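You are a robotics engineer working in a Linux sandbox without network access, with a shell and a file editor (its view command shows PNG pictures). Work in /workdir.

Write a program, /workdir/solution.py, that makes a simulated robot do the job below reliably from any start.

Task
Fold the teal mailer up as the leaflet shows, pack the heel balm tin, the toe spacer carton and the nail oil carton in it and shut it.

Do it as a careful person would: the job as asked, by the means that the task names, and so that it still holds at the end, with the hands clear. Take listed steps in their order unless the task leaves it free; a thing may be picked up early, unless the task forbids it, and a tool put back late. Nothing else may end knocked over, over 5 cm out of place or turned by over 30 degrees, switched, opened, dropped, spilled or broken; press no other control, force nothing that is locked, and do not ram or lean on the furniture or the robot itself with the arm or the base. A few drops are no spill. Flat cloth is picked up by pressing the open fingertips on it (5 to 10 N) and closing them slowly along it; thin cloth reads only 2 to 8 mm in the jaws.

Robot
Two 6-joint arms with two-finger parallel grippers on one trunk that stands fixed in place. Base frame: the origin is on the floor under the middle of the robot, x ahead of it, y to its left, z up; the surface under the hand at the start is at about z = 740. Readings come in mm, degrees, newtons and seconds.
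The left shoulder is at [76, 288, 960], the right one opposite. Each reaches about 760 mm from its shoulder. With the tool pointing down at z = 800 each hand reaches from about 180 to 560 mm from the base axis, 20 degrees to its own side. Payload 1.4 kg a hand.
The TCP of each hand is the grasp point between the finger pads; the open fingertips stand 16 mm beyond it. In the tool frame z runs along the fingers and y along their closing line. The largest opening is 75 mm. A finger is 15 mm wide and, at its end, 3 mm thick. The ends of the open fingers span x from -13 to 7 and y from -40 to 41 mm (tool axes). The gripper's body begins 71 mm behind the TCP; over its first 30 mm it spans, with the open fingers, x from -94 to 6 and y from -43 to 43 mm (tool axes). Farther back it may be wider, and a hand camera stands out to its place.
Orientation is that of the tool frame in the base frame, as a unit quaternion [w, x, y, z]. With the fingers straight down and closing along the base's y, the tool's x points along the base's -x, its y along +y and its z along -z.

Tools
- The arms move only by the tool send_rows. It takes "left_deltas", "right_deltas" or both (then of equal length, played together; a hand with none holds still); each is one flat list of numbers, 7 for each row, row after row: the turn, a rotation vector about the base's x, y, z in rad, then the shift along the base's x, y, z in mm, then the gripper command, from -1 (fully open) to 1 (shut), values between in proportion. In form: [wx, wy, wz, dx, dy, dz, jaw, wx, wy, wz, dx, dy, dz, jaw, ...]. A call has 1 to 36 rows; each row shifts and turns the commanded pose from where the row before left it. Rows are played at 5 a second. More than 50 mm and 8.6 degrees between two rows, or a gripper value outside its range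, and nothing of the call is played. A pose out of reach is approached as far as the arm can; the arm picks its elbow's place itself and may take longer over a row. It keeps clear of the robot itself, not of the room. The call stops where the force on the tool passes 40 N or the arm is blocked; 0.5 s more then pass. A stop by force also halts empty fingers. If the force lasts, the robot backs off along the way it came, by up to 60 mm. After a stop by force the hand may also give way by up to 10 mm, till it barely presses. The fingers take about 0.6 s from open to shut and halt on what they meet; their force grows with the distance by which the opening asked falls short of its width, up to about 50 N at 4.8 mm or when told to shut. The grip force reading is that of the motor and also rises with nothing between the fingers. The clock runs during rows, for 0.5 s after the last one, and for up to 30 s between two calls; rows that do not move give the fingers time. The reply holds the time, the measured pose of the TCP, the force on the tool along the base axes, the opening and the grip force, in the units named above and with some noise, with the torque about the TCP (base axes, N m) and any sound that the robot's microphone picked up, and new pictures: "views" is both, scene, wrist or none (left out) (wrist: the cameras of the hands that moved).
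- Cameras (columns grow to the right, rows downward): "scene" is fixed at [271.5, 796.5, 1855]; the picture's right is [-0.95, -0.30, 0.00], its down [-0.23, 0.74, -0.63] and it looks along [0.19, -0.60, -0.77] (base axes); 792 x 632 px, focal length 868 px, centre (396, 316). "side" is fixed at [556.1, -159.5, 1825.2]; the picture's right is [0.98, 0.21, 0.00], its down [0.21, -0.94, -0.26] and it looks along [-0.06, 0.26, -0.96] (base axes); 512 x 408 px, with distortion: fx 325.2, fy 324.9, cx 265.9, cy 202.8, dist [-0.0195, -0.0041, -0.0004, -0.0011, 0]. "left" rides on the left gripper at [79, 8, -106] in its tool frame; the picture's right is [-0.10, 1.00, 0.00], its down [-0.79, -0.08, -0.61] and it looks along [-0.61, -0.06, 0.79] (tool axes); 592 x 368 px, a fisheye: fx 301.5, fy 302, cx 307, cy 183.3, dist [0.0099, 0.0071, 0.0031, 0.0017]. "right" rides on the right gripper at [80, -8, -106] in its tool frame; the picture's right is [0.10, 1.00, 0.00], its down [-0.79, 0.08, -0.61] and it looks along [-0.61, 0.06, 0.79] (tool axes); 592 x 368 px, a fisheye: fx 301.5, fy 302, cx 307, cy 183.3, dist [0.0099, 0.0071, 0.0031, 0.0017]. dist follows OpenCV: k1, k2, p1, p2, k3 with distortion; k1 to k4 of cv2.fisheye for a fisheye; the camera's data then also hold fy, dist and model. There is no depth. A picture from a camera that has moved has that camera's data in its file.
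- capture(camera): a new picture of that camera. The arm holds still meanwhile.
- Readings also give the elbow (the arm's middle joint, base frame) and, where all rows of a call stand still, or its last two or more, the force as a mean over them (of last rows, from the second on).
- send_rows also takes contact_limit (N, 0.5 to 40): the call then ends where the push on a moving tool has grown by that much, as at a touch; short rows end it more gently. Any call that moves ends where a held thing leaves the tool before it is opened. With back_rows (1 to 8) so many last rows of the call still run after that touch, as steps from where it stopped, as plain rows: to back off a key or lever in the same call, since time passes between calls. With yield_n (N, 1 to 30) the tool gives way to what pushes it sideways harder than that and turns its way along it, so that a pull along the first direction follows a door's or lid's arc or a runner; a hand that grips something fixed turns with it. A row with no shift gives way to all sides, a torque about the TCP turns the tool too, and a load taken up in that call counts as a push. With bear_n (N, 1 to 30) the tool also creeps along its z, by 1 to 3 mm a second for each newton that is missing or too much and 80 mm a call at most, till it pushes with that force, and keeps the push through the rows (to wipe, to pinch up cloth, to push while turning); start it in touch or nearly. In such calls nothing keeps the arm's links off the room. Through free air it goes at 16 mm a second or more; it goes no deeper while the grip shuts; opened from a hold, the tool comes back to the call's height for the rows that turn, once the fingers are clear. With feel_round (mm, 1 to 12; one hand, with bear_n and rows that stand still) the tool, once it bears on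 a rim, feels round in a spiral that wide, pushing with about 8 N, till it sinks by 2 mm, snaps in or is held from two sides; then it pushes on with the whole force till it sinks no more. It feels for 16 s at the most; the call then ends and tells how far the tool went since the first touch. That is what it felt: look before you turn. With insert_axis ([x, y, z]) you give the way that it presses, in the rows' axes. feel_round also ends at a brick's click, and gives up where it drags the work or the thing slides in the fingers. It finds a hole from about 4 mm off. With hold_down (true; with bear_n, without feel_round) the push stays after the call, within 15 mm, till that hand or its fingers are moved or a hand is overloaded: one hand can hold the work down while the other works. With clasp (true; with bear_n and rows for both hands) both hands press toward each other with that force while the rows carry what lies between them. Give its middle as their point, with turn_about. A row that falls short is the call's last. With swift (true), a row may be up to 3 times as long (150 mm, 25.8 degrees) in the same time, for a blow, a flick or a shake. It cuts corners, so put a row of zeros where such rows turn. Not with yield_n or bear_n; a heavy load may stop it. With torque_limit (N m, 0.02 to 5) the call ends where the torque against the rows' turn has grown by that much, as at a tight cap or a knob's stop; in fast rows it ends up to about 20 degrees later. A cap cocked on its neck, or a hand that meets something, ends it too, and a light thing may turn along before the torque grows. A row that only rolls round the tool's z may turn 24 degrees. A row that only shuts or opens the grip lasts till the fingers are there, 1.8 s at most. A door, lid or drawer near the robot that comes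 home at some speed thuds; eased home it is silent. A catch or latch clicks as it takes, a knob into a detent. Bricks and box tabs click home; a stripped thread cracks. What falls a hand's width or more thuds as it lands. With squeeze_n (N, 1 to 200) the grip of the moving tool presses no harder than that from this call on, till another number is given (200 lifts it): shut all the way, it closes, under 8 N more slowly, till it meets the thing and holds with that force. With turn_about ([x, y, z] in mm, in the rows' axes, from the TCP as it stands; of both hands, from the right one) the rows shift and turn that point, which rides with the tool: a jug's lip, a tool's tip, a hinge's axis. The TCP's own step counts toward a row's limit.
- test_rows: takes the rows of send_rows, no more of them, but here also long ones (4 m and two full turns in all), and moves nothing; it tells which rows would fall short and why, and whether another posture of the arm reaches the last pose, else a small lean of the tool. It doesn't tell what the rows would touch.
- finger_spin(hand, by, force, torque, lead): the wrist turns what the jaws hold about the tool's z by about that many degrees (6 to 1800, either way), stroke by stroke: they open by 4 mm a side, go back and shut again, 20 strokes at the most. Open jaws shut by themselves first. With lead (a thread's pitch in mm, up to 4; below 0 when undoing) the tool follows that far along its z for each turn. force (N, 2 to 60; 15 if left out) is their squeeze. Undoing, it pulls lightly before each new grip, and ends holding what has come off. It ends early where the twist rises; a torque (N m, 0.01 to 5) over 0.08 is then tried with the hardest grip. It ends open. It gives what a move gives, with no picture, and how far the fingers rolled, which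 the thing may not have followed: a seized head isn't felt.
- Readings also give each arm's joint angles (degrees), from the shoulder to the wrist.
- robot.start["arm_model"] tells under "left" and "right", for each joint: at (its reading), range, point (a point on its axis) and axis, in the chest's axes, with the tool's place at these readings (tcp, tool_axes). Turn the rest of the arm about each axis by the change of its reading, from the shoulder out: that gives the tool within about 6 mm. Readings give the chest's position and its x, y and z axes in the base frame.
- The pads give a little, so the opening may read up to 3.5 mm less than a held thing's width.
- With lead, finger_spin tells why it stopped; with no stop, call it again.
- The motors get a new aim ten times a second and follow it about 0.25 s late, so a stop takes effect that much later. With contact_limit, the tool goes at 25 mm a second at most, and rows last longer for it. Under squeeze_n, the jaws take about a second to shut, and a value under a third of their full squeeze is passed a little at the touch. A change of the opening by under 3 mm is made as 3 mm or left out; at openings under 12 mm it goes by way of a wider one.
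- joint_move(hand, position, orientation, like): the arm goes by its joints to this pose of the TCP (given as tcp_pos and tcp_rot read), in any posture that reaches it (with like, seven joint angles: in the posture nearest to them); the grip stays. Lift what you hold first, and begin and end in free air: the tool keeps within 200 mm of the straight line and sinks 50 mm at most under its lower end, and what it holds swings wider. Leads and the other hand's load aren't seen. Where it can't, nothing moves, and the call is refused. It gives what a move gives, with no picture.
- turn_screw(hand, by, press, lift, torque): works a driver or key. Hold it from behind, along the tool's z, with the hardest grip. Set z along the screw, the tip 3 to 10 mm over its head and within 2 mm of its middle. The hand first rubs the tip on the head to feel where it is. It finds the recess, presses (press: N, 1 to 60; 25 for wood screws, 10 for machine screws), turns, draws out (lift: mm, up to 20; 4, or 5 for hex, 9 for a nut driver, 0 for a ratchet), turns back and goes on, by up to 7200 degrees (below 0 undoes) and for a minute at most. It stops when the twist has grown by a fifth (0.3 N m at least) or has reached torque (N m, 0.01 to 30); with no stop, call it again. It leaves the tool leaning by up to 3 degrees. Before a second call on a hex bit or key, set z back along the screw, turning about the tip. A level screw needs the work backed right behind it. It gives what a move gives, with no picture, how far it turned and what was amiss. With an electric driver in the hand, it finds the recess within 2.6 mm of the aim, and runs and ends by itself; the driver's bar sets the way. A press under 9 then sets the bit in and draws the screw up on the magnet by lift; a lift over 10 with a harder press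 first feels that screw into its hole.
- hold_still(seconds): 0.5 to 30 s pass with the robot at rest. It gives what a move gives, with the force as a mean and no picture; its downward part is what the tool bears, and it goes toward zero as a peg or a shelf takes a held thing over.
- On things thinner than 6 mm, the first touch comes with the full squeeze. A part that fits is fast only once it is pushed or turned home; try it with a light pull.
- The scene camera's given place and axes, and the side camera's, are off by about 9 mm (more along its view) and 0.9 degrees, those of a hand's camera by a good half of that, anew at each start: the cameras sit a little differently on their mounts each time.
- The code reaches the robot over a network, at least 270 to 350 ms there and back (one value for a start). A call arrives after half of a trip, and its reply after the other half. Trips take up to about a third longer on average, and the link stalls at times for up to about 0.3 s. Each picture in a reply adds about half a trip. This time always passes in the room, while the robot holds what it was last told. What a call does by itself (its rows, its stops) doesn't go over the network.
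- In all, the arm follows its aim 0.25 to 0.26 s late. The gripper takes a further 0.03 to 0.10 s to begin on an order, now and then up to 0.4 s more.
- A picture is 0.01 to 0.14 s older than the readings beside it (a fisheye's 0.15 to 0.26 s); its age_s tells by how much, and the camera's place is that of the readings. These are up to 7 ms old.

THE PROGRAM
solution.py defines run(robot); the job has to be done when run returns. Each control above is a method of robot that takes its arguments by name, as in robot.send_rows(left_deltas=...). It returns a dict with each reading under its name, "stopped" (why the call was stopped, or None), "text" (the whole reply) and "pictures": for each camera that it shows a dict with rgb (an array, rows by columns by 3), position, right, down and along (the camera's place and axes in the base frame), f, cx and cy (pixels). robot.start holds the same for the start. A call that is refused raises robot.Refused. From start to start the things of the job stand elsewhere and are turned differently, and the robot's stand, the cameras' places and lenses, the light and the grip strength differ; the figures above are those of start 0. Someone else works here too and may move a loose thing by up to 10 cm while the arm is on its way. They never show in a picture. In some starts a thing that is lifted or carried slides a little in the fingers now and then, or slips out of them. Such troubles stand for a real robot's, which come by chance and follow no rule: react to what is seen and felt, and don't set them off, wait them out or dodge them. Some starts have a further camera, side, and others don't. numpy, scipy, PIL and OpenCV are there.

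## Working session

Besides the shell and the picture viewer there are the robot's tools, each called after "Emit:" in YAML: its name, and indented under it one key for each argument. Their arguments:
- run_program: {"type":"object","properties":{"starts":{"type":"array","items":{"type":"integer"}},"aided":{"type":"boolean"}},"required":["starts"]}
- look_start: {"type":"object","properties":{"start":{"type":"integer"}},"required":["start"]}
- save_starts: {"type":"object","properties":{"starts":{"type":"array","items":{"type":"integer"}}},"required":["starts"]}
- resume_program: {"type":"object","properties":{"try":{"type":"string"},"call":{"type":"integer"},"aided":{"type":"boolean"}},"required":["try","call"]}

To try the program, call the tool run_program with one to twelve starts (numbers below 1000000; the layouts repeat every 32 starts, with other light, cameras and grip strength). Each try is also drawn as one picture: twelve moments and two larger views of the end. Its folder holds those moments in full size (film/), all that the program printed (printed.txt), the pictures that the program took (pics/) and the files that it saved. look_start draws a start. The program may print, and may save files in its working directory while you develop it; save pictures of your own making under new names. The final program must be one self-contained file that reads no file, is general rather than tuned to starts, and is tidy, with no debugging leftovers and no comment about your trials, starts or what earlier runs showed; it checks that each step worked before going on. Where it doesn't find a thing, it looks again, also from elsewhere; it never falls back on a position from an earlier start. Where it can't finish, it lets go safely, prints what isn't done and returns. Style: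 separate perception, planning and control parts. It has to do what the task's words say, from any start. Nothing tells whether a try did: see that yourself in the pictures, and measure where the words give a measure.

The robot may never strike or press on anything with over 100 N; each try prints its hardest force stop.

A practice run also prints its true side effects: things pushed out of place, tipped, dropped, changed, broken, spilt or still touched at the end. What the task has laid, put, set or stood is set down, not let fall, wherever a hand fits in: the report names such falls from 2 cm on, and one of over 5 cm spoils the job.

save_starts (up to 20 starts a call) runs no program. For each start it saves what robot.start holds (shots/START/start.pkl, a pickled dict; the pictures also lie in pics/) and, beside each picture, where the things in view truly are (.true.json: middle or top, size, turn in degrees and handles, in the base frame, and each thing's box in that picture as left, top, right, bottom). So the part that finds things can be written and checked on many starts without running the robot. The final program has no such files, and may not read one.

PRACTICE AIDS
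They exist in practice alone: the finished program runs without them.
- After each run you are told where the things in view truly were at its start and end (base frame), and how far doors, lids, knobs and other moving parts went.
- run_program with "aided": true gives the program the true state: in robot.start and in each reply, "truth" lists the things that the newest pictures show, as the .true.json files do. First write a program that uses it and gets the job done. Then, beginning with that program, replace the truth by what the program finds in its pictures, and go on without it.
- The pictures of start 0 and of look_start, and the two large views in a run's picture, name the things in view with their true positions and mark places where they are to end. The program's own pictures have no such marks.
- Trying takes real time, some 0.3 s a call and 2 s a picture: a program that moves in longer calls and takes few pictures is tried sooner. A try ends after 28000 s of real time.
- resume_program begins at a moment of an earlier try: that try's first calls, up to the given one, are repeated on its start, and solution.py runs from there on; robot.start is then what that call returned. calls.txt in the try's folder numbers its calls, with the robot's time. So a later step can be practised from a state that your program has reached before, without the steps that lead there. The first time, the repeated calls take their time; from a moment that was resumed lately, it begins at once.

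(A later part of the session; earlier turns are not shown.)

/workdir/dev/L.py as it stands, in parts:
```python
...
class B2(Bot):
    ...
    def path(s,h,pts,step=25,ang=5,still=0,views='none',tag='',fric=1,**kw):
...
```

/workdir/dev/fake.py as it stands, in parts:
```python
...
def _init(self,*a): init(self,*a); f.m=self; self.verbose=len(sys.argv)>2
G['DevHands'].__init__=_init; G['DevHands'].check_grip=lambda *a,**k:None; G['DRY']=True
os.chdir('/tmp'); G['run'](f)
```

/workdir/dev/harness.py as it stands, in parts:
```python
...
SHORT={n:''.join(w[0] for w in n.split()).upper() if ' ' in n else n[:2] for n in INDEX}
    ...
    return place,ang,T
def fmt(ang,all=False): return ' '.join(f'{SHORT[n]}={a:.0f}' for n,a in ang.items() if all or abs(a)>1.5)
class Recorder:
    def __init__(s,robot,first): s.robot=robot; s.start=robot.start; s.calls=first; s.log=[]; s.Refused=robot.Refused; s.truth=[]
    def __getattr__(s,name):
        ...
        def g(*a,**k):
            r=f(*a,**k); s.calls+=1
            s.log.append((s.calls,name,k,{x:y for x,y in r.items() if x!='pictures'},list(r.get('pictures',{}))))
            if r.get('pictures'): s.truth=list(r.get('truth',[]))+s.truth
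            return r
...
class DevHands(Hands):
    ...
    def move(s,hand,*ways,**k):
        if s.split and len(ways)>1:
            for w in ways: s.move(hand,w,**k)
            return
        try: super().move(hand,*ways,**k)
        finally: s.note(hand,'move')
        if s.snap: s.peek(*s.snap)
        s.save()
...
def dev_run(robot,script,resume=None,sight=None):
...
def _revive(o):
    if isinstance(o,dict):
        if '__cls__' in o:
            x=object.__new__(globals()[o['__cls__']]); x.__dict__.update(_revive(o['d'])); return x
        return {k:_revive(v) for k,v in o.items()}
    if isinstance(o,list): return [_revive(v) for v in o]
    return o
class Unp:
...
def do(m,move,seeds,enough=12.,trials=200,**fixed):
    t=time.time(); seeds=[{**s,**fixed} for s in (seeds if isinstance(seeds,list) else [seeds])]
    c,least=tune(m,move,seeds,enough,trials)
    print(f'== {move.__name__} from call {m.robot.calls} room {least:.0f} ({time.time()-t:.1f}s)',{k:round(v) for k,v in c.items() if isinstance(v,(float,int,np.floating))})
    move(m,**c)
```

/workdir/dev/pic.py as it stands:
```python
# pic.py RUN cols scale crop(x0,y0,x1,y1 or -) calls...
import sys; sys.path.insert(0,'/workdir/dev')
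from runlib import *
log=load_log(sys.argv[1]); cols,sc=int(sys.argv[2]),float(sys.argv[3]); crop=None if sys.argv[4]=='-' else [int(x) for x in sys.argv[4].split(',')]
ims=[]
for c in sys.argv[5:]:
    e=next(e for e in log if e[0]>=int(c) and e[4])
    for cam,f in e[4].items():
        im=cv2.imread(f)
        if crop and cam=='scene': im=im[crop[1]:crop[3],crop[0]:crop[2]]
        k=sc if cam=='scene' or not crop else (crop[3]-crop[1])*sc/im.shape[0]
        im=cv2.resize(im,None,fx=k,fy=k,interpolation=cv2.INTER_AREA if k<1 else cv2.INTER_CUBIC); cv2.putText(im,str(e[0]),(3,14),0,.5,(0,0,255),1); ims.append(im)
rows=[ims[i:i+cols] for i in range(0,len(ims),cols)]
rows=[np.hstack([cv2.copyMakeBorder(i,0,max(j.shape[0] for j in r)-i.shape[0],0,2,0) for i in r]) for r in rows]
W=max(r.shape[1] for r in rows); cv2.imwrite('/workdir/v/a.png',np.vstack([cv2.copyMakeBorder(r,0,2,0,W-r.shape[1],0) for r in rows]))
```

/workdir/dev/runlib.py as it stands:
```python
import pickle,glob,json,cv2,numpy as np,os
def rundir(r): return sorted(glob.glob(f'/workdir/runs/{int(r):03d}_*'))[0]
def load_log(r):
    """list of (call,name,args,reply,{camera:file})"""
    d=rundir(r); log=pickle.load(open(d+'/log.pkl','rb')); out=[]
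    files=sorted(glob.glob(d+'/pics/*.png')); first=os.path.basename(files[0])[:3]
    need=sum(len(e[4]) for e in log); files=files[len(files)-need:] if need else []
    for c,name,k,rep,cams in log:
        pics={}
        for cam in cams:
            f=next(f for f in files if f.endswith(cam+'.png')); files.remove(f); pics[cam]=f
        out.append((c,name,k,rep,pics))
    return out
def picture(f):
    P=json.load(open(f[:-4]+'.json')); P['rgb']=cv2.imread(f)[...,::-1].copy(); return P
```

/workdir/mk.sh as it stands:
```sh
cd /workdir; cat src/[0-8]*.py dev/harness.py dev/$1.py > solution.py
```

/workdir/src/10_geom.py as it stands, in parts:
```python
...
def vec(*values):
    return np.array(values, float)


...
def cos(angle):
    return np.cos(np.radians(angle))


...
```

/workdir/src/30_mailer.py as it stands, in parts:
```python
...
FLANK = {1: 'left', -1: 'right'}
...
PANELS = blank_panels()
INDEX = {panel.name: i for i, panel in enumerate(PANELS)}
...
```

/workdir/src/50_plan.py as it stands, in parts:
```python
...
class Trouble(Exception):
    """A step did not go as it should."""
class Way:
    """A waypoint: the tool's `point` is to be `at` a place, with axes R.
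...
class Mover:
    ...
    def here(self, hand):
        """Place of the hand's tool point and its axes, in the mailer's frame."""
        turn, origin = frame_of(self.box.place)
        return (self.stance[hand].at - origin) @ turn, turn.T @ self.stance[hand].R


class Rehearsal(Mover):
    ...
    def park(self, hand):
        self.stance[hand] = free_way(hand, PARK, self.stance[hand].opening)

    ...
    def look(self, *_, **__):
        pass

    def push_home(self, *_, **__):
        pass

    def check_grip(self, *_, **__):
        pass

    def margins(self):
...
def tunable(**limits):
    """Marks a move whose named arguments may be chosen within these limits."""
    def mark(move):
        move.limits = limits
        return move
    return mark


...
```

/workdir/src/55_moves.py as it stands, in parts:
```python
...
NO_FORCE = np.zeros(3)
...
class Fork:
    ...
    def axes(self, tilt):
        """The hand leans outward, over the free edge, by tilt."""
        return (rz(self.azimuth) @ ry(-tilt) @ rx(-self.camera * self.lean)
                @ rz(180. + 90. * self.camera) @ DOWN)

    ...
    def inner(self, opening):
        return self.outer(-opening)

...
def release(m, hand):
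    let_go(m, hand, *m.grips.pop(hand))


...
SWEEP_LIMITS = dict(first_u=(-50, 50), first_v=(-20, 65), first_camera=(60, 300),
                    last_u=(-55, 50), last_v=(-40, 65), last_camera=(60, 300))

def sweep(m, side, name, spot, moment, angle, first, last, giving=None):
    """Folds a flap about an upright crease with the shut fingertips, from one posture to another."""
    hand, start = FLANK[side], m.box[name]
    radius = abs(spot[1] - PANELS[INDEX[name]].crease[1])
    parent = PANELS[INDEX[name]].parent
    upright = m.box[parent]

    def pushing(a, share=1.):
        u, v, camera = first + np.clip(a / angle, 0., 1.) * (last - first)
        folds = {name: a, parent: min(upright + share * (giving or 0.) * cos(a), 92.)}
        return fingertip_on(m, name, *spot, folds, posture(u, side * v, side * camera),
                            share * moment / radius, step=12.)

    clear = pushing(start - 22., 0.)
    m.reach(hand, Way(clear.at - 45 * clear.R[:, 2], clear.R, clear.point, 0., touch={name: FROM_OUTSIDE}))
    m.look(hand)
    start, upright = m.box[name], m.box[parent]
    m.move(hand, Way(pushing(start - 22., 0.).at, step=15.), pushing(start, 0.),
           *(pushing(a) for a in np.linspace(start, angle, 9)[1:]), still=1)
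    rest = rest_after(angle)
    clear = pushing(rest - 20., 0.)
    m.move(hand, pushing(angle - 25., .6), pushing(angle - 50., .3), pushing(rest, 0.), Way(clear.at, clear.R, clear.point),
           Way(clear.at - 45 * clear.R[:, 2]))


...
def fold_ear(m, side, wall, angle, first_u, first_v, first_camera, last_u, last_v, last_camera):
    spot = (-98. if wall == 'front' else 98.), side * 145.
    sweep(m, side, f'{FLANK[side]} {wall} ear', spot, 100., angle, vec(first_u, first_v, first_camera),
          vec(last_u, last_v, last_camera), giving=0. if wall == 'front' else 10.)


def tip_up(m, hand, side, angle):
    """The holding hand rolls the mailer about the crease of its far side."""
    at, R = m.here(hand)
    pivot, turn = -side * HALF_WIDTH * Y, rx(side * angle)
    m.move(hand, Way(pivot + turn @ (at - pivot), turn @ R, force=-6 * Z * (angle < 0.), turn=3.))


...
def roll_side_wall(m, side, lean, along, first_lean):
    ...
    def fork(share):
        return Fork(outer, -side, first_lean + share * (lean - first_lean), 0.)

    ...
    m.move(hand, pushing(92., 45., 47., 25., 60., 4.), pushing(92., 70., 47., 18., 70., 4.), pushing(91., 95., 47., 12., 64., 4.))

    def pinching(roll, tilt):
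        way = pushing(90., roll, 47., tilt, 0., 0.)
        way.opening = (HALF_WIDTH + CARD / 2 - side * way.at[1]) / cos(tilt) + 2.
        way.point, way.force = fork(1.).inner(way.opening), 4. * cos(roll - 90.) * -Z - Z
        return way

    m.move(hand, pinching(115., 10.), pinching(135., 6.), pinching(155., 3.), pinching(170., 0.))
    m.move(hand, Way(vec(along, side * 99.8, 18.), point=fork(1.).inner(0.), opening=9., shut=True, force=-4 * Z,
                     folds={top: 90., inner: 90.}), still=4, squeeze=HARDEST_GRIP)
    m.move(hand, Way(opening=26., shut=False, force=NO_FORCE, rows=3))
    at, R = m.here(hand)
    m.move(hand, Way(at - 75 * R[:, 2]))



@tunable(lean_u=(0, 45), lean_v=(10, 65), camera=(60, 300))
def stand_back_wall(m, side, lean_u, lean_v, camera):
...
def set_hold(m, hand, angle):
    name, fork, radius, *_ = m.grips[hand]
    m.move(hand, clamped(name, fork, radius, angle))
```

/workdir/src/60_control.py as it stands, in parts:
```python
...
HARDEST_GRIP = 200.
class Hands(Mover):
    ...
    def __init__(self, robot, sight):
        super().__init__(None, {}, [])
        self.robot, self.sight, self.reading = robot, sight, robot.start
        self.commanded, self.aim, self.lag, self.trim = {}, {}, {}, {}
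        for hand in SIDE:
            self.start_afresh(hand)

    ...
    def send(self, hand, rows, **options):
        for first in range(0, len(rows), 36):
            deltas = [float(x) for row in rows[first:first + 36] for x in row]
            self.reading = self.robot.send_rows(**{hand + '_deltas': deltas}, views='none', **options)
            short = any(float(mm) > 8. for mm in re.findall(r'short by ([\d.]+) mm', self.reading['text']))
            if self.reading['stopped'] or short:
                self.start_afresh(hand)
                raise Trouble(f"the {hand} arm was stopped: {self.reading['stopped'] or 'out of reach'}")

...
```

Emit:
resume_program:
  try: "029_start0"
  call: 183
  aided: true

```text
start 0: the program ran to its end; ended at 258 s after 7 calls; force stops 0; side effects: parcel front is still touched; picture: runs/031_start0/film.png
truly, at the start (base frame, mm): teal mailer middle [357.0, 34.0, 741.0], turned -76.0 degrees; heel balm tin middle [579.0, -226.0, 756.0], turned 132.0 degrees; teal mailer inside top [360.0, 35.0, 743.0], turned -76.0 degrees; toe spacer carton middle [524.0, -285.0, 756.0], turned 137.0 degrees; nail oil carton middle [473.0, -340.0, 757.0], turned 142.0 degrees; teal mailer front wall middle [266.0, 12.0, 741.0], turned to 0.0 degrees (shut 90.0, open 0.0); teal mailer left outer wall middle [325.0, 165.0, 741.0], turned to 0.0 degrees (shut 90.0, open 0.0); teal mailer left front ear middle [237.0, 136.0, 741.0], turned to -0.0 degrees (shut 90.0, open 0.0); teal mailer back wall middle [447.0, 56.0, 741.0], turned to -0.0 degrees (shut 90.0, open 0.0); teal mailer left wall top middle [316.0, 199.0, 741.0], turned to 0.0 degrees (shut 90.0, open 0.0); teal mailer left back ear middle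 [415.0, 180.0, 741.0], turned to 0.0 degrees (shut 90.0, open 0.0); teal mailer left inner wall middle [308.0, 232.0, 741.0], turned to 0.0 degrees (shut 90.0, open 0.0); teal mailer right outer wall middle [389.0, -97.0, 741.0], turned to 0.0 degrees (shut 90.0, open 0.0); teal mailer right front ear middle [298.0, -111.0, 741.0], turned to -0.0 degrees (shut 90.0, open 0.0); teal mailer right inner wall middle [405.0, -164.0, 741.0], turned to 0.0 degrees (shut 90.0, open 0.0); teal mailer right back ear middle [476.0, -68.0, 741.0], turned to 0.0 degrees (shut 90.0, open 0.0)
truly, at the end (base frame, mm): teal mailer middle [378.0, 74.0, 742.0], turned -88.0 degrees; heel balm tin middle [579.0, -226.0, 756.0], turned 132.0 degrees; teal mailer inside top [382.0, 74.0, 743.0], turned -88.0 degrees; toe spacer carton middle [524.0, -285.0, 756.0], turned 137.0 degrees; nail oil carton middle [473.0, -340.0, 757.0], turned 142.0 degrees; teal mailer left front ear middle [306.0, 199.0, 771.0], turned to -6.6 degrees (shut 90.0, open 0.0); teal mailer front wall middle [314.0, 72.0, 773.0], turned to 85.0 degrees (shut 90.0, open 0.0); teal mailer right lid wing middle [441.0, -39.0, 865.0], turned to 0.1 degrees (shut 90.0, open 0.0); teal mailer right back ear middle [415.0, -25.0, 771.0], turned to 89.4 degrees (shut 90.0, open 0.0); teal mailer left outer wall middle [373.0, 209.0, 742.0], turned to 0.1 degrees (shut 90.0, open 0.0); teal mailer left wall top middle [372.0, 244.0, 742.0], turned to 0.0 degrees (shut 90.0, open 0.0); teal mailer right outer wall middle [383.0, -61.0, 742.0], turned to 0.0 degrees (shut 90.0, open 0.0); teal mailer right wall top middle [384.0, -96.0, 742.0], turned to -0.0 degrees (shut 90.0, open 0.0); teal mailer back wall middle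 [439.0, 76.0, 773.0], turned to 91.4 degrees (shut 90.0, open 0.0); teal mailer lid middle [437.0, 76.0, 864.0], turned to -0.6 degrees (shut 90.0, open 0.0); teal mailer right inner wall middle [385.0, -130.0, 742.0], turned to 0.0 degrees (shut 90.0, open 0.0)
truly, parts that move: teal mailer front wall turns from 90 (shut) to 0 (open) degrees: 0 at the start, 0 to 85.1 on the way, 85 at the end; teal mailer left outer wall turns from 90 (shut) to 0 (open) degrees: 0 at the start, 0 to 0.1 on the way, 0.1 at the end; teal mailer left front ear turns from 90 (shut) to 0 (open) degrees: -0 at the start, -6.6 to -0 on the way, -6.6 at the end; teal mailer back wall turns from 90 (shut) to 0 (open) degrees: -0 at the start, -0 to 92.2 on the way, 91.4 at the end; teal mailer left wall top turns from 90 (shut) to 0 (open) degrees: 0 at the start, 0 to 0 on the way, 0 at the end; teal mailer left back ear turns from 90 (shut) to 0 (open) degrees: 0 at the start, 0 to 0 on the way, 0 at the end; teal mailer left inner wall turns from 90 (shut) to 0 (open) degrees: 0 at the start, 0 to 0 on the way, 0 at the end; teal mailer right outer wall turns from 90 (shut) to 0 (open) degrees: 0 at the start, 0 to 0 on the way, 0 at the end
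== stand_back_wall from call 183 room 5 (0.7s) {'lean_u': 12, 'lean_v': 62, 'camera': 179, 'side': -1}
184 travel r at [  95.9 -123.    65.1] short [-0.4 -0.6  2. ] F [-8.6  0.4  2.4] w 0.0
   [186] look: place [378.6  74.8   2.5] was [378.6  75.    2.6] fr=85 ba=78 LFE=-7 RBE=89 tilt 0
187 move r at [ 61.3 -88.   47.9] short [ 4.  -0.8  4. ] F [ 5.3 -0.5 -0.4] w 0.0
     [188] true [378.2  74.4   2.2] fr=85 ba=92 LFE=-7 RFE=89 RBE=89 tilt 0 | plan RO=0 RT=-0 RI=0
189 move r at [  95.9 -123.    65.1] short [0.7 1.3 0.6] F [-9.1 -0.   1.8] w 0.0
     [190] true [378.2  74.    2.1] fr=85 ba=91 LFE=-7 RBE=89 tilt 0 | plan RO=0 RT=-0 RI=0
Traceback (most recent call last):
  File "solution.py", line 1221, in dev_run
    try: script(m)
         ~~~~~~^^^
  File "solution.py", line 1251, in script
    set_hold(m,'left',92.)
    ~~~~~~~~^^^^^^^^^^^^^^
  File "solution.py", line 1006, in set_hold
    m.move(hand, clamped(name, fork, radius, angle))
                 ~~~~~~~^^^^^^^^^^^^^^^^^^^^^^^^^^^
  File "solution.py", line 750, in clamped
    return Way(fork.on_panel(angle, radius), fork.axes(90. - angle), fork.outer(0.),
               ^^^^^^^^^^^^^
AttributeError: 'dict' object has no attribute 'on_panel'

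calls 190 time 257.3
```

```bash
cd /workdir && python3 - <<'EOF'
s=open('dev/harness.py').read()
s=s.replace("    if isinstance(o,list): return [_revive(v) for v in o]\n","    if isinstance(o,(list,tuple)): return type(o)(_revive(v) for v in o)\n")
open('dev/harness.py','w').write(s)
EOF
cat > dev/t1.py <<'EOF'
def script(m):
    m.verbose=True; m.snap=('scene',); m.watch=('right outer','right top','right inner')
    set_hold(m,'left',92.)
    m.snap=('scene','right')
    do(m,roll_side_wall,[dict(lean=28,along=10,first_lean=20)],enough=8,side=-1)
def run(robot): dev_run(robot,script,('031',190))
EOF
sh mk.sh t1; python3 dev/fake.py 0 | grep -e == -e Error -e Trouble
```

```text
== roll_side_wall from call 192 room 4 (2.2s) {'lean': 42, 'along': 8, 'first_lean': 39, 'side': -1}
```

Emit:
resume_program:
  try: "031_start0"
  call: 190
  aided: true

```text
start 0: the program ran to its end; ended at 294 s after 35 calls; force stops 0; side effects: parcel front is still touched; picture: runs/032_start0/film.png
truly, at the start (base frame, mm): teal mailer middle [357.0, 34.0, 741.0], turned -76.0 degrees; heel balm tin middle [579.0, -226.0, 756.0], turned 132.0 degrees; teal mailer inside top [360.0, 35.0, 743.0], turned -76.0 degrees; toe spacer carton middle [524.0, -285.0, 756.0], turned 137.0 degrees; nail oil carton middle [473.0, -340.0, 757.0], turned 142.0 degrees; teal mailer front wall middle [266.0, 12.0, 741.0], turned to 0.0 degrees (shut 90.0, open 0.0); teal mailer left outer wall middle [325.0, 165.0, 741.0], turned to 0.0 degrees (shut 90.0, open 0.0); teal mailer left front ear middle [237.0, 136.0, 741.0], turned to -0.0 degrees (shut 90.0, open 0.0); teal mailer back wall middle [447.0, 56.0, 741.0], turned to -0.0 degrees (shut 90.0, open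 0.0); teal mailer left wall top middle [316.0, 199.0, 741.0], turned to 0.0 degrees (shut 90.0, open 0.0); teal mailer left back ear middle [415.0, 180.0, 741.0], turned to 0.0 degrees (shut 90.0, open 0.0); teal mailer left inner wall middle [308.0, 232.0, 741.0], turned to 0.0 degrees (shut 90.0, open 0.0); teal mailer right outer wall middle [389.0, -97.0, 741.0], turned to 0.0 degrees (shut 90.0, open 0.0); teal mailer right front ear middle [298.0, -111.0, 741.0], turned to -0.0 degrees (shut 90.0, open 0.0); teal mailer right inner wall middle [405.0, -164.0, 741.0], turned to 0.0 degrees (shut 90.0, open 0.0); teal mailer right back ear middle [476.0, -68.0, 741.0], turned to 0.0 degrees (shut 90.0, open 0.0)
truly, at the end (base frame, mm): teal mailer middle [384.0, 77.0, 742.0], turned -86.0 degrees; heel balm tin middle [579.0, -226.0, 756.0], turned 132.0 degrees; teal mailer inside top [388.0, 77.0, 743.0], turned -86.0 degrees; toe spacer carton middle [524.0, -285.0, 756.0], turned 137.0 degrees; nail oil carton middle [473.0, -340.0, 757.0], turned 142.0 degrees; teal mailer right wall top middle [391.0, -23.0, 806.0], turned to 69.4 degrees (shut 90.0, open 0.0); teal mailer right front ear middle [357.0, -25.0, 771.0], turned to 89.6 degrees (shut 90.0, open 0.0); teal mailer left front ear middle [311.0, 199.0, 772.0], turned to -6.9 degrees (shut 90.0, open 0.0); teal mailer front wall middle [323.0, 73.0, 773.0], turned to 91.2 degrees (shut 90.0, open 0.0); teal mailer right inner wall middle [390.0, -19.0, 776.0], turned to 109.2 degrees (shut 90.0, open 0.0); teal mailer right outer wall middle [391.0, -26.0, 773.0], turned to 89.9 degrees (shut 90.0, open 0.0); teal mailer left outer wall middle [375.0, 212.0, 742.0], turned to 0.7 degrees (shut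 90.0, open 0.0); teal mailer right back ear middle [424.0, -21.0, 771.0], turned to 89.6 degrees (shut 90.0, open 0.0); teal mailer right lid wing middle [452.0, -34.0, 865.0], turned to 0.1 degrees (shut 90.0, open 0.0); teal mailer left wall top middle [372.0, 246.0, 742.0], turned to 1.3 degrees (shut 90.0, open 0.0); teal mailer back wall middle [445.0, 81.0, 773.0], turned to 90.7 degrees (shut 90.0, open 0.0)
truly, parts that move: teal mailer front wall turns from 90 (shut) to 0 (open) degrees: 0 at the start, 0 to 91.7 on the way, 91.2 at the end; teal mailer left outer wall turns from 90 (shut) to 0 (open) degrees: 0 at the start, 0 to 7 on the way, 0.7 at the end; teal mailer left front ear turns from 90 (shut) to 0 (open) degrees: -0 at the start, -9.6 to -0 on the way, -6.9 at the end; teal mailer back wall turns from 90 (shut) to 0 (open) degrees: -0 at the start, -0 to 92.2 on the way, 90.7 at the end; teal mailer left wall top turns from 90 (shut) to 0 (open) degrees: 0 at the start, 0 to 1.8 on the way, 1.3 at the end; teal mailer left back ear turns from 90 (shut) to 0 (open) degrees: 0 at the start, -25.5 to 0 on the way, -25.5 at the end; teal mailer left inner wall turns from 90 (shut) to 0 (open) degrees: 0 at the start, 0 to 1.2 on the way, 1.2 at the end; teal mailer right outer wall turns from 90 (shut) to 0 (open) degrees: 0 at the start, 0 to 90.4 on the way, 89.9 at the end
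t [-60.6  63.   28.6] short [-0.  -1.3 -3. ] F [-3.9  3.   9.6] w 2.4
     [192] true [378.2  74.4   2.2] fr=92 ba=91 LFE=-7 LBE=-26 RBE=89 tilt 0 | plan RO=0 RT=-0 RI=0
== roll_side_wall from call 192 room 4 (1.8s) {'lean': 42, 'along': 8, 'first_lean': 39, 'side': -1}
   [194] look: place [378.4  74.4   2.4] was [378.6  74.8   2.5] fr=92 ba=91 LFE=-7 LBE=-26 RBE=89 tilt 0
195 travel r at [   7.9 -262.    47. ] short [ 6.8 -2.9 -1.2] F [ 1.6  0.  -1.6] w 0.0
196 move l at [-60.3  69.6  35.6] short [-3.  -1.4 -3.7] F [ 1.9 -0.7  2.9] w 2.4
     [198] true [382.4  77.4   3.1] fr=91 ba=91 LFE=-10 LBE=-26 LO=7 LT=2 tilt 10 | plan RO=0 RT=-0 RI=0
199 move r at [   7.9 -212.    12. ] short [ 1.8 -2.8  2. ] F [ 0.7 -2.2  2.7] w 0.0
     [201] true [382.4  77.6   3.1] fr=91 ba=91 LFE=-10 LBE=-26 LO=7 LT=2 RFE=89 RBE=89 tilt 10 | plan RO=20 RT=-0 RI=0
202 move r at [   7.9 -200.7   56.3] short [-0.2 -4.7 -2.7] F [ 1.3 -0.6 -5.1] w 0.0
     [204] true [382.6  77.6   3.1] fr=91 ba=91 LFE=-10 LBE=-26 LO=7 LT=2 RFE=89 RBE=89 RO=11 RT=6 RI=5 tilt 10 | plan RO=28 RT=2 RI=2
205 move l at [-60.3  63.4  28.6] short [-2.3 -1.6 -2.9] F [-1.3  4.5  7.9] w 2.4
     [207] true [382.8  76.8   3.3] fr=91 ba=91 LFE=-7 RFE=89 RBE=89 RO=27 RT=9 RI=8 tilt 0 | plan RO=28 RT=2 RI=2
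208 move r at [   7.9 -100.4  113.2] short [ 0.7 -5.6 -1.9] F [-0.4 -1.6 -1.3] w 0.0
     [210] true [382.8  76.9   3.4] fr=91 LFE=-7 RFE=89 RBE=89 RO=87 RT=7 RI=6 tilt 0 | plan RO=88 RT=5 RI=5
211 move r at [  7.9 -50.   65.7] short [ 3.4 -0.5  9. ] F [-1.2 -2.3  2.5] w 64.2
     [213] true [382.8  76.8   3.3] fr=91 ba=91 LFE=-7 RFE=90 RBE=90 RO=89 RT=96 RI=11 tilt 0 | plan RO=91 RT=48 RI=48
214 move r at [  7.9 -86.8  19.3] short [ -0.4 -11.5  -4. ] F [-3.7 -4.5  6. ] w 21.8
     [216] true [383.   77.    3.5] fr=91 ba=91 LFE=-7 RFE=90 RBE=90 RO=90 RT=90 RI=72 tilt 0 | plan RO=90 RT=85 RI=85
217 move r at [  7.9 -99.8  18. ] short [-4.5 -7.4 -5.3] F [-1.2  2.   7.8] w 8.6
     [219] true [384.4  77.8   4.2] fr=91 ba=91 LFE=-7 RFE=90 RBE=90 RO=90 RT=70 RI=110 tilt 0 | plan RO=90 RT=90 RI=90
220 move r at [  7.9 -99.8  18. ] short [ 1.3 -0.3  2.9] F [0.6 2.  0.6] w 25.5
     [222] true [384.4  77.2   4.2] fr=91 ba=91 LFE=-7 RFE=90 RBE=90 RO=90 RT=69 RI=109 tilt 0 | plan RO=90 RT=90 RI=90
223 move r at [-42.4 -99.8  73.7] short [-0.3 -2.  -1.3] F [ 2.   2.8 -0.7] w 25.5
     [225] true [384.   77.    3.9] fr=91 ba=91 LFE=-7 RFE=90 RBE=90 RO=90 RT=69 RI=109 tilt 0 | plan RO=90 RT=90 RI=90
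calls 225 time 292.7
```

```bash
cd /workdir && python3 - <<'EOF'
import sys; sys.path.insert(0,'dev')
from runlib import *
import re
L=load_log(32)
for e in L:
    t=[l for l in e[3]['text'].split('\n') if not re.match(r'(time_s|left_|right_|chest|right joints|left joints)',l)]
    if t and e[1]=='send_rows': print(e[0],t)
e=[e for e in L if e[0]==217][0]; print(e[3]['text']); print([k for k in e[3]])
for t in L[-1][3]['truth']:
    if 'right' in t['name'] and 'ear' not in t['name']: print(t)
EOF
python3 dev/pic.py 32 3 1.6 380,200,620,430 216 222 225 224
```

```text
time_s: 288.0
left_tcp_pos: [321.1, 138.9, 787.6]
left_tcp_rot: [0.17, 0.672, 0.693, -0.197]
left_force: [-2.4, 2.6, 9.0]
left_mean force: [-1.93, 2.41, 9.03]
left_moment: [-0.03, -0.16, 0.09]
left_width: 2.4
left_grasp_force: 50.3
left_joint angles: [23.4, 18.7, 0.0, 131.9, 18.1, 61.9, -62.0]
left_elbow: [155.9, 257.9, 1210.1]
right_tcp_pos: [386.5, -17.1, 781.4]
right_tcp_rot: [0.357, 0.018, 0.932, 0.055]
right_force: [-1.3, 1.9, 7.8]
right_mean force: [-1.88, 0.05, 8.68]
right_moment: [-0.04, 0.03, -0.08]
right_width: 8.6
right_grasp_force: 49.9
right_joint angles: [46.8, 31.1, 0.0, 122.2, -8.6, 115.1, 40.9]
right_elbow: [167.0, -186.0, 1186.1]
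right joints allow a turn about the tool's z of: [70.0, -160.0]
chest position: [-0.2, 0.1, 960.0]
chest axes: [[1.0, 0.0, 0.0003], [0.0, 1.0, 0.0], [-0.0003, 0.0, 1.0]]
['stopped', 'text', 'time_s', 'left_tcp_pos', 'left_tcp_rot', 'left_force', 'left_mean force', 'left_moment', 'left_width', 'left_grasp_force', 'left_joint angles', 'left_elbow', 'right_tcp_pos', 'right_tcp_rot', 'right_force', 'right_mean force', 'right_moment', 'right_width', 'right_grasp_force', 'right_joint angles', 'right_elbow', "right joints allow a turn about the tool's z of", 'chest position', 'chest axes', 'truth']
{'name': 'teal mailer right wall top', 'centre': [391.0, -23.0, 806.0], 'moves': 'turns', 'axis': [-1.0, -0.07, 0.0], 'pivot': [391.0, -26.0, 805.0], 'now': 69.4, 'shut_open': [90.0, 0.0]}
{'name': 'teal mailer right inner wall', 'centre': [390.0, -19.0, 776.0], 'handles': [[390.0, -18.0, 753.0]], 'moves': 'turns', 'axis': [-1.0, -0.07, 0.0], 'pivot': [391.0, -20.0, 807.0], 'now': 109.2, 'shut_open': [90.0, 0.0]}
{'name': 'teal mailer right outer wall', 'centre': [391.0, -26.0, 773.0], 'moves': 'turns', 'axis': [-1.0, -0.07, 0.0], 'pivot': [391.0, -26.0, 742.0], 'now': 89.9, 'shut_open': [90.0, 0.0]}
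{'name': 'teal mailer right lid wing', 'centre': [452.0, -34.0, 865.0], 'handles': [[454.0, -57.0, 878.0]], 'moves': 'turns', 'axis': [0.0, 0.0, -1.0], 'pivot': [451.0, -11.0, 863.0], 'now': 0.1, 'shut_open': [90.0, 0.0]}
```

View /workdir/v/a.png

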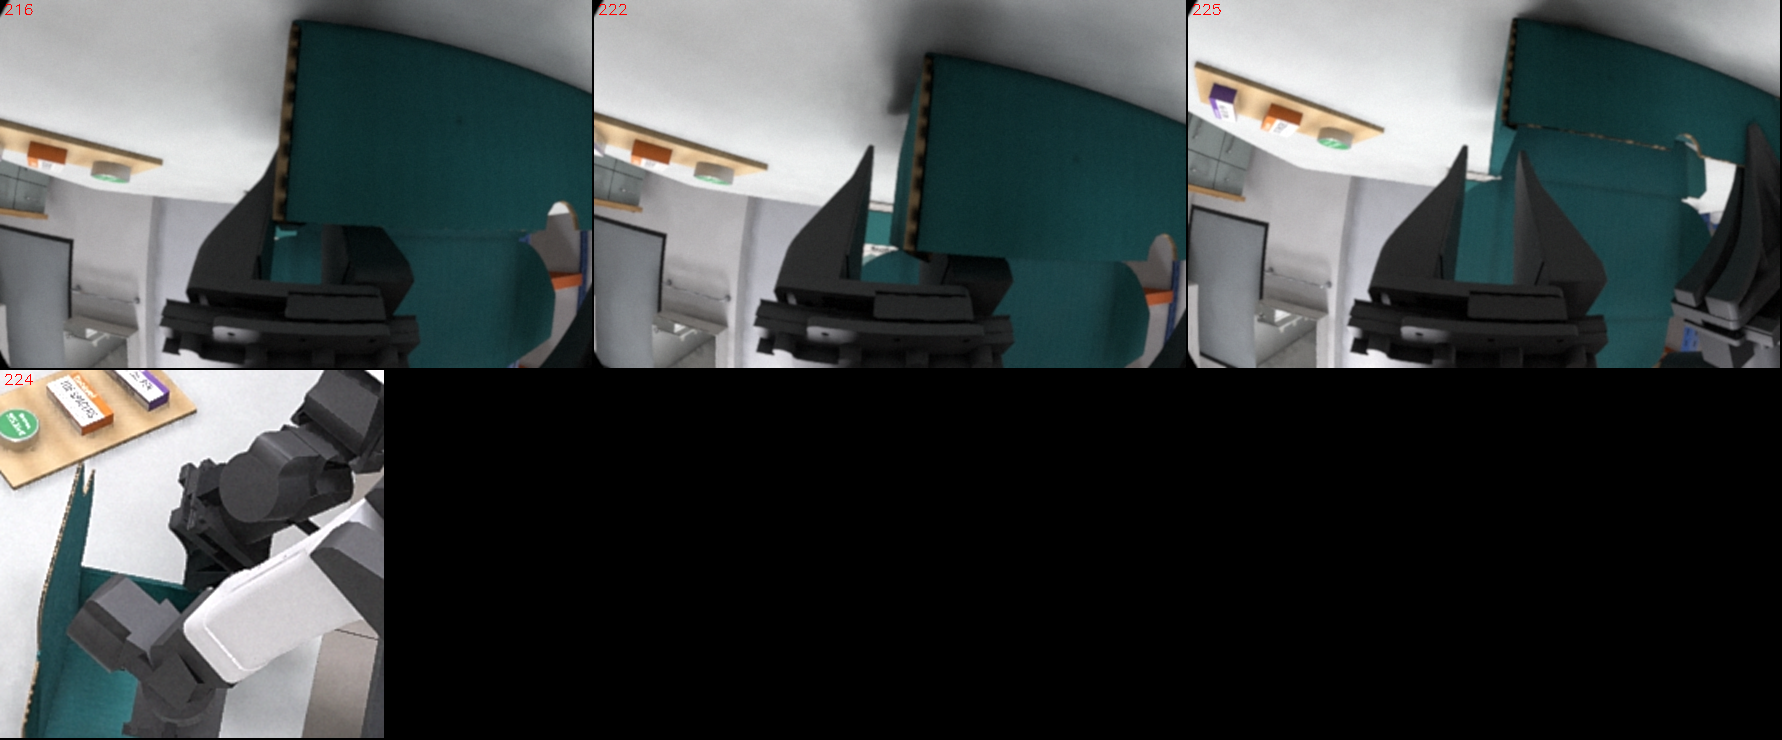

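```bash
cd /workdir && python3 - <<'EOF'
s=open('dev/harness.py').read()
s=s.replace("""            if r.get('pictures'): s.truth""","""            extra=[l for l in r.get('text','').split('\\n') if not re.match(r'(time_s|left_|right_|chest|right joints|left joints)',l)]
            if extra and name in('send_rows','hold_still'): print('   TEXT',s.calls,extra)
            if r.get('pictures'): s.truth""")
s=s.replace("""f'{SHORT[n]}={a:.0f}'""","""f'{SHORT[n]}={a:.{DIG}f}'""").replace("def fmt(","DIG=0\ndef fmt(")
open('dev/harness.py','w').write(s)
EOF
cat > dev/t1.py <<'EOF'
DIG=1
def script(m):
    m.verbose=True; m.snap=('right',)
    at,R=m.here('right')
    m.move('right',Way(at+18*Z+vec(-12,0,0)))
    for sq in (4,10):
        print('squeeze',sq)
        m.move('right',Way(shut=True,opening=9.),still=8,squeeze=sq)
        m.move('right',Way(force=-15*Z),still=3)
        m.move('right',Way(force=NO_FORCE),Way(shut=False,opening=26.,rows=3),still=2)
def run(robot): dev_run(robot,script,('032',222))
EOF
sh mk.sh t1; python3 dev/fake.py 0 | grep -e == -e Error -e Trouble
```

```text
(no output)
```

Emit:
resume_program:
  try: "032_start0"
  call: 222
  aided: true

```text
start 0: the program ran to its end; ended at 314 s after 14 calls; force stops 0; side effects: parcel front is still touched; picture: runs/033_start0/film.png
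truly, at the start (base frame, mm): teal mailer middle [357.0, 34.0, 741.0], turned -76.0 degrees; heel balm tin middle [579.0, -226.0, 756.0], turned 132.0 degrees; teal mailer inside top [360.0, 35.0, 743.0], turned -76.0 degrees; toe spacer carton middle [524.0, -285.0, 756.0], turned 137.0 degrees; nail oil carton middle [473.0, -340.0, 757.0], turned 142.0 degrees; teal mailer front wall middle [266.0, 12.0, 741.0], turned to 0.0 degrees (shut 90.0, open 0.0); teal mailer left outer wall middle [325.0, 165.0, 741.0], turned to 0.0 degrees (shut 90.0, open 0.0); teal mailer left front ear middle [237.0, 136.0, 741.0], turned to -0.0 degrees (shut 90.0, open 0.0); teal mailer back wall middle [447.0, 56.0, 741.0], turned to -0.0 degrees (shut 90.0, open 0.0); teal mailer left wall top middle [316.0, 199.0, 741.0], turned to 0.0 degrees (shut 90.0, open 0.0); teal mailer left back ear middle [415.0, 180.0, 741.0], turned to 0.0 degrees (shut 90.0, open 0.0); teal mailer left inner wall middle [308.0, 232.0, 741.0], turned to 0.0 degrees (shut 90.0, open 0.0); teal mailer right outer wall middle [389.0, -97.0, 741.0], turned to 0.0 degrees (shut 90.0, open 0.0); teal mailer right front ear middle [298.0, -111.0, 741.0], turned to -0.0 degrees (shut 90.0, open 0.0); teal mailer right inner wall middle [405.0, -164.0, 741.0], turned to 0.0 degrees (shut 90.0, open 0.0); teal mailer right back ear middle [476.0, -68.0, 741.0], turned to 0.0 degrees (shut 90.0, open 0.0)
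truly, at the end (base frame, mm): teal mailer middle [382.0, 73.0, 742.0], turned -87.0 degrees; heel balm tin middle [579.0, -226.0, 756.0], turned 132.0 degrees; teal mailer inside top [386.0, 73.0, 743.0], turned -87.0 degrees; toe spacer carton middle [524.0, -285.0, 756.0], turned 137.0 degrees; nail oil carton middle [473.0, -340.0, 757.0], turned 142.0 degrees; teal mailer right inner wall middle [387.0, -24.0, 775.0], turned to 99.8 degrees (shut 90.0, open 0.0); teal mailer right outer wall middle [388.0, -31.0, 773.0], turned to 89.7 degrees (shut 90.0, open 0.0); teal mailer right front ear middle [354.0, -29.0, 771.0], turned to 89.6 degrees (shut 90.0, open 0.0); teal mailer right wall top middle [387.0, -27.0, 805.0], turned to 79.4 degrees (shut 90.0, open 0.0); teal mailer right back ear middle [421.0, -26.0, 771.0], turned to 89.6 degrees (shut 90.0, open 0.0); teal mailer left front ear middle [312.0, 197.0, 772.0], turned to -6.9 degrees (shut 90.0, open 0.0); teal mailer front wall middle [322.0, 70.0, 773.0], turned to 91.1 degrees (shut 90.0, open 0.0); teal mailer left outer wall middle [376.0, 208.0, 742.0], turned to 0.7 degrees (shut 90.0, open 0.0); teal mailer right lid wing middle [449.0, -39.0, 865.0], turned to 0.1 degrees (shut 90.0, open 0.0); teal mailer left wall top middle [374.0, 242.0, 742.0], turned to 1.3 degrees (shut 90.0, open 0.0); teal mailer back wall middle [443.0, 76.0, 773.0], turned to 90.7 degrees (shut 90.0, open 0.0)
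truly, parts that move: teal mailer front wall turns from 90 (shut) to 0 (open) degrees: 0 at the start, 0 to 91.7 on the way, 91.1 at the end; teal mailer left outer wall turns from 90 (shut) to 0 (open) degrees: 0 at the start, 0 to 7 on the way, 0.7 at the end; teal mailer left front ear turns from 90 (shut) to 0 (open) degrees: -0 at the start, -9.6 to -0 on the way, -6.9 at the end; teal mailer back wall turns from 90 (shut) to 0 (open) degrees: -0 at the start, -0 to 91.4 on the way, 90.7 at the end; teal mailer left wall top turns from 90 (shut) to 0 (open) degrees: 0 at the start, 0 to 1.8 on the way, 1.3 at the end; teal mailer left back ear turns from 90 (shut) to 0 (open) degrees: 0 at the start, -25.5 to 0 on the way, -25.5 at the end; teal mailer left inner wall turns from 90 (shut) to 0 (open) degrees: 0 at the start, 0 to 1.2 on the way, 1.2 at the end; teal mailer right outer wall turns from 90 (shut) to 0 (open) degrees: 0 at the start, 0 to 90.4 on the way, 89.7 at the end
223 move r at [ -4.1 -99.8  36. ] short [-0.4 -2.1  0.4] F [ 3.2  2.  -1.3] w 25.5
     [224] true [384.   77.    3.9] fr=91.1 ba=90.7 LFE=-6.9 RFE=89.6 RBE=89.6 RO=89.9 RT=69.3 RI=109.3 tilt 0 | plan RO=90.0 RT=90.0 RI=90.0
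squeeze 4
225 move r at [ -4.1 -99.8  36. ] short [ 1.3 -6.1  0.7] F [ 1.5 -0.7  0.5] w 10.1
     [226] true [383.6  76.    3.6] fr=91.2 ba=90.7 LFE=-6.9 RFE=89.6 RBE=89.6 RO=89.9 RT=69.3 RI=109.4 tilt 0 | plan RO=90.0 RT=90.0 RI=90.0
227 move r at [ -4.1 -99.8  36. ] short [ 7.3 -5.7 12.4] F [1.  1.3 6.1] w 10.3
     [228] true [383.6  76.    3.6] fr=91.1 ba=90.7 LFE=-6.9 RFE=89.6 RBE=89.6 RO=89.9 RT=69.3 RI=109.3 tilt 0 | plan RO=90.0 RT=90.0 RI=90.0
229 move r at [ -4.1 -99.8  36. ] short [ 4.6 -1.5  4.7] F [ 0.   0.3 -1.3] w 26.4
     [230] true [382.4  73.    3. ] fr=91.1 ba=90.7 LFE=-6.9 RFE=89.6 RBE=89.6 RO=89.9 RT=69.4 RI=109.2 tilt 0 | plan RO=90.0 RT=90.0 RI=90.0
squeeze 10
231 move r at [ -4.1 -99.8  36. ] short [ 3.9 -3.3  3.3] F [ 0.4 -0.1  0.3] w 9.2
     [232] true [382.6  73.    3. ] fr=91.1 ba=90.7 LFE=-6.9 RFE=90.0 RBE=90.0 RO=90.4 RT=68.7 RI=111.3 tilt 0 | plan RO=90.0 RT=90.0 RI=90.0
   TEXT 233 ['heard: click, click']
233 move r at [ -4.1 -99.8  36. ] short [ 6.9 -3.3  5. ] F [-1.5 -0.7 12.1] w 9.2
     [234] true [382.2  73.    2.8] fr=91.1 ba=90.7 LFE=-6.9 RFE=90.0 RBE=90.0 RO=90.4 RT=79.6 RI=100.7 tilt 0 | plan RO=90.0 RT=90.0 RI=90.0
235 move r at [ -4.1 -99.8  36. ] short [3.9 0.1 3.9] F [ 0.6 -0.2 -2.2] w 26.4
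     [236] true [382.4  73.    3. ] fr=91.1 ba=90.7 LFE=-6.9 RFE=89.6 RBE=89.6 RO=89.7 RT=79.4 RI=99.8 tilt 0 | plan RO=90.0 RT=90.0 RI=90.0
calls 236 time 313.3
```

```bash
cd /workdir && python3 - <<'EOF'
s=open('src/55_moves.py').read()
a=s.index("    m.move(hand, pinching(115., 10.)"); b=s.index("@tunable(lean_u=(0, 45)")
s=s[:a]+'''    m.move(hand, pinching(115., 10.), pinching(135., 6.), pinching(155., 3.))
    astride = Way(vec(along, side * 99.8, 26.), fork(1.).axes(0.), fork(1.).inner(0.), 9., force=-2 * Z,
                  folds={top: 90., inner: 90.}, shut=True, rows=3)
    m.move(hand, astride, still=4, squeeze=HARDEST_GRIP)
    for squeeze in m.until_clicks(2, (12., 16., 9., 20.)):
        m.move(hand, Way(force=NO_FORCE), Way(opening=20., shut=False, rows=2),
               Way(astride.at + 10 * Z), still=1)
        m.move(hand, Way(opening=9., shut=True), still=6, squeeze=squeeze)
        m.move(hand, Way(astride.at - 6 * Z, force=-(6. + squeeze) * Z), still=3)
    m.move(hand, Way(force=-6 * Z), still=2, squeeze=HARDEST_GRIP)


def open_and_leave(m, hand, opening=28., distance=75.):
    m.move(hand, Way(force=NO_FORCE), Way(opening=opening, shut=False, rows=3))
    at, R = m.here(hand)
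    m.move(hand, Way(at - distance * R[:, 2]))


'''+s[b:]
s=s.replace('''def sweep(m, side, name, spot, moment, angle, first, last, giving=None):''','''def sweep(m, side, name, spots, moment, angle, first, last, giving=0.):''')
s=s.replace("    radius = abs(spot[1] - PANELS[INDEX[name]].crease[1])\n","    radius = abs(spots[0][1] - PANELS[INDEX[name]].crease[1])\n")
s=s.replace('''        u, v, camera = first + np.clip(a / angle, 0., 1.) * (last - first)
        folds = {name: a, parent: min(upright + share * (giving or 0.) * cos(a), 92.)}
''','''        done = np.clip(a / angle, 0., 1.)
        u, v, camera = first + done * (last - first)
        spot = spots[0] + done * (spots[1] - spots[0])
        folds = {name: a, parent: min(upright + share * giving * (cos(a) + .6), 92.)}
''').replace("share * moment / radius, step=12.)","share * moment / radius, step=8.)")
s=s.replace('''    spot = (-98. if wall == 'front' else 98.), side * 145.
    sweep(m, side, f'{FLANK[side]} {wall} ear', spot, 100.,''','''    spots = vec((-98., 145.), (-98., 145.)) if wall == 'front' else vec((86., 147.), (98., 145.))
    sweep(m, side, f'{FLANK[side]} {wall} ear', spots * (1., side), 90.,''').replace("giving=0. if wall == 'front' else 10.","giving=0. if wall == 'front' else 7.")
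s=s.replace('''def tip_up(m, hand, side, angle):
    """The holding hand rolls the mailer about the crease of its far side."""''','''def tip_up(m, hand, side, angle):
    """The holding hand rolls the mailer about the lower edge of its own side."""''')
open('src/55_moves.py','w').write(s)
s=open('src/50_plan.py').read()
s=s.replace('''    def push_home(self, *_, **__):
        pass
''','''    def push_home(self, *_, **__):
        pass

    def until_clicks(self, _, attempts):
        return attempts[:1]
''')
open('src/50_plan.py','w').write(s)
s=open('src/60_control.py').read()
s=s.replace("self.commanded, self.aim, self.lag, self.trim = {}, {}, {}, {}\n","self.commanded, self.aim, self.lag, self.trim = {}, {}, {}, {}\n        self.clicks = 0\n")
s=s.replace("            short = any(","            self.clicks += self.reading['text'].count('click')\n            short = any(")
s=s.replace('''    def check_grip(''','''    def until_clicks(self, count, attempts):
        """Hands out the attempts until so many clicks have been heard since the last time."""
        for attempt in attempts:
            if self.clicks >= count:
                break
            yield attempt
        heard, self.clicks = self.clicks, 0
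        if heard < count:
            raise Trouble('the tabs do not click home')

    def check_grip(''')
open('src/60_control.py','w').write(s)
EOF
cat > dev/t1.py <<'EOF'
DIG=0
def ear(*v): return dict(zip(SWEEP_LIMITS,v))
def script(m):
    m.verbose=True; m.snap=('scene',)
    m.move('right',Way(vec(-4,-99.8,36),force=NO_FORCE),Way(shut=True,opening=9.),still=6,squeeze=16)
    m.move('right',Way(vec(-4,-99.8,20),force=-22*Z),still=3)
    m.move('right',Way(force=-6*Z),still=2,squeeze=200)
    m.verbose=False; m.snap=()
    release(m,'left')
    do(m,fold_ear,[ear(-9,50,95,-1,44,128),ear(-10,17,250,-1,54,216)],enough=10,side=1,wall='front',angle=158)
    do(m,fold_ear,[ear(-2,45,205,-26,30,252)],enough=10,side=1,wall='back',angle=160)
    m.verbose=True; m.snap=('scene',)
    do(m,roll_side_wall,[dict(lean=28,along=5,first_lean=20)],enough=8,side=1)
    m.verbose=False; m.snap=()
    open_and_leave(m,'left'); m.park('left'); open_and_leave(m,'right'); m.park('right'); m.look('left','right')
def run(robot): dev_run(robot,script,('033',236))
EOF
sh mk.sh t1; sed -i "s/G\['DevHands'\].check_grip=lambda \*a,\*\*k:None/G['DevHands'].check_grip=lambda *a,**k:None; G['DevHands'].until_clicks=lambda s,c,a:a[:1]/" dev/fake.py; python3 dev/fake.py 0 | grep -e == -e Error -e Trouble
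```

```text
== fold_ear from call 244 room 10 (0.0s) {'first_u': -9, 'first_v': 50, 'first_camera': 95, 'last_u': -1, 'last_v': 44, 'last_camera': 128, 'side': 1, 'angle': 158}
== fold_ear from call 249 room 8 (1.4s) {'first_u': 4, 'first_v': 55, 'first_camera': 161, 'last_u': -26, 'last_v': 41, 'last_camera': 261, 'side': 1, 'angle': 160}
== roll_side_wall from call 254 room 12 (0.1s) {'lean': 38, 'along': 5, 'first_lean': 22, 'side': 1}
```

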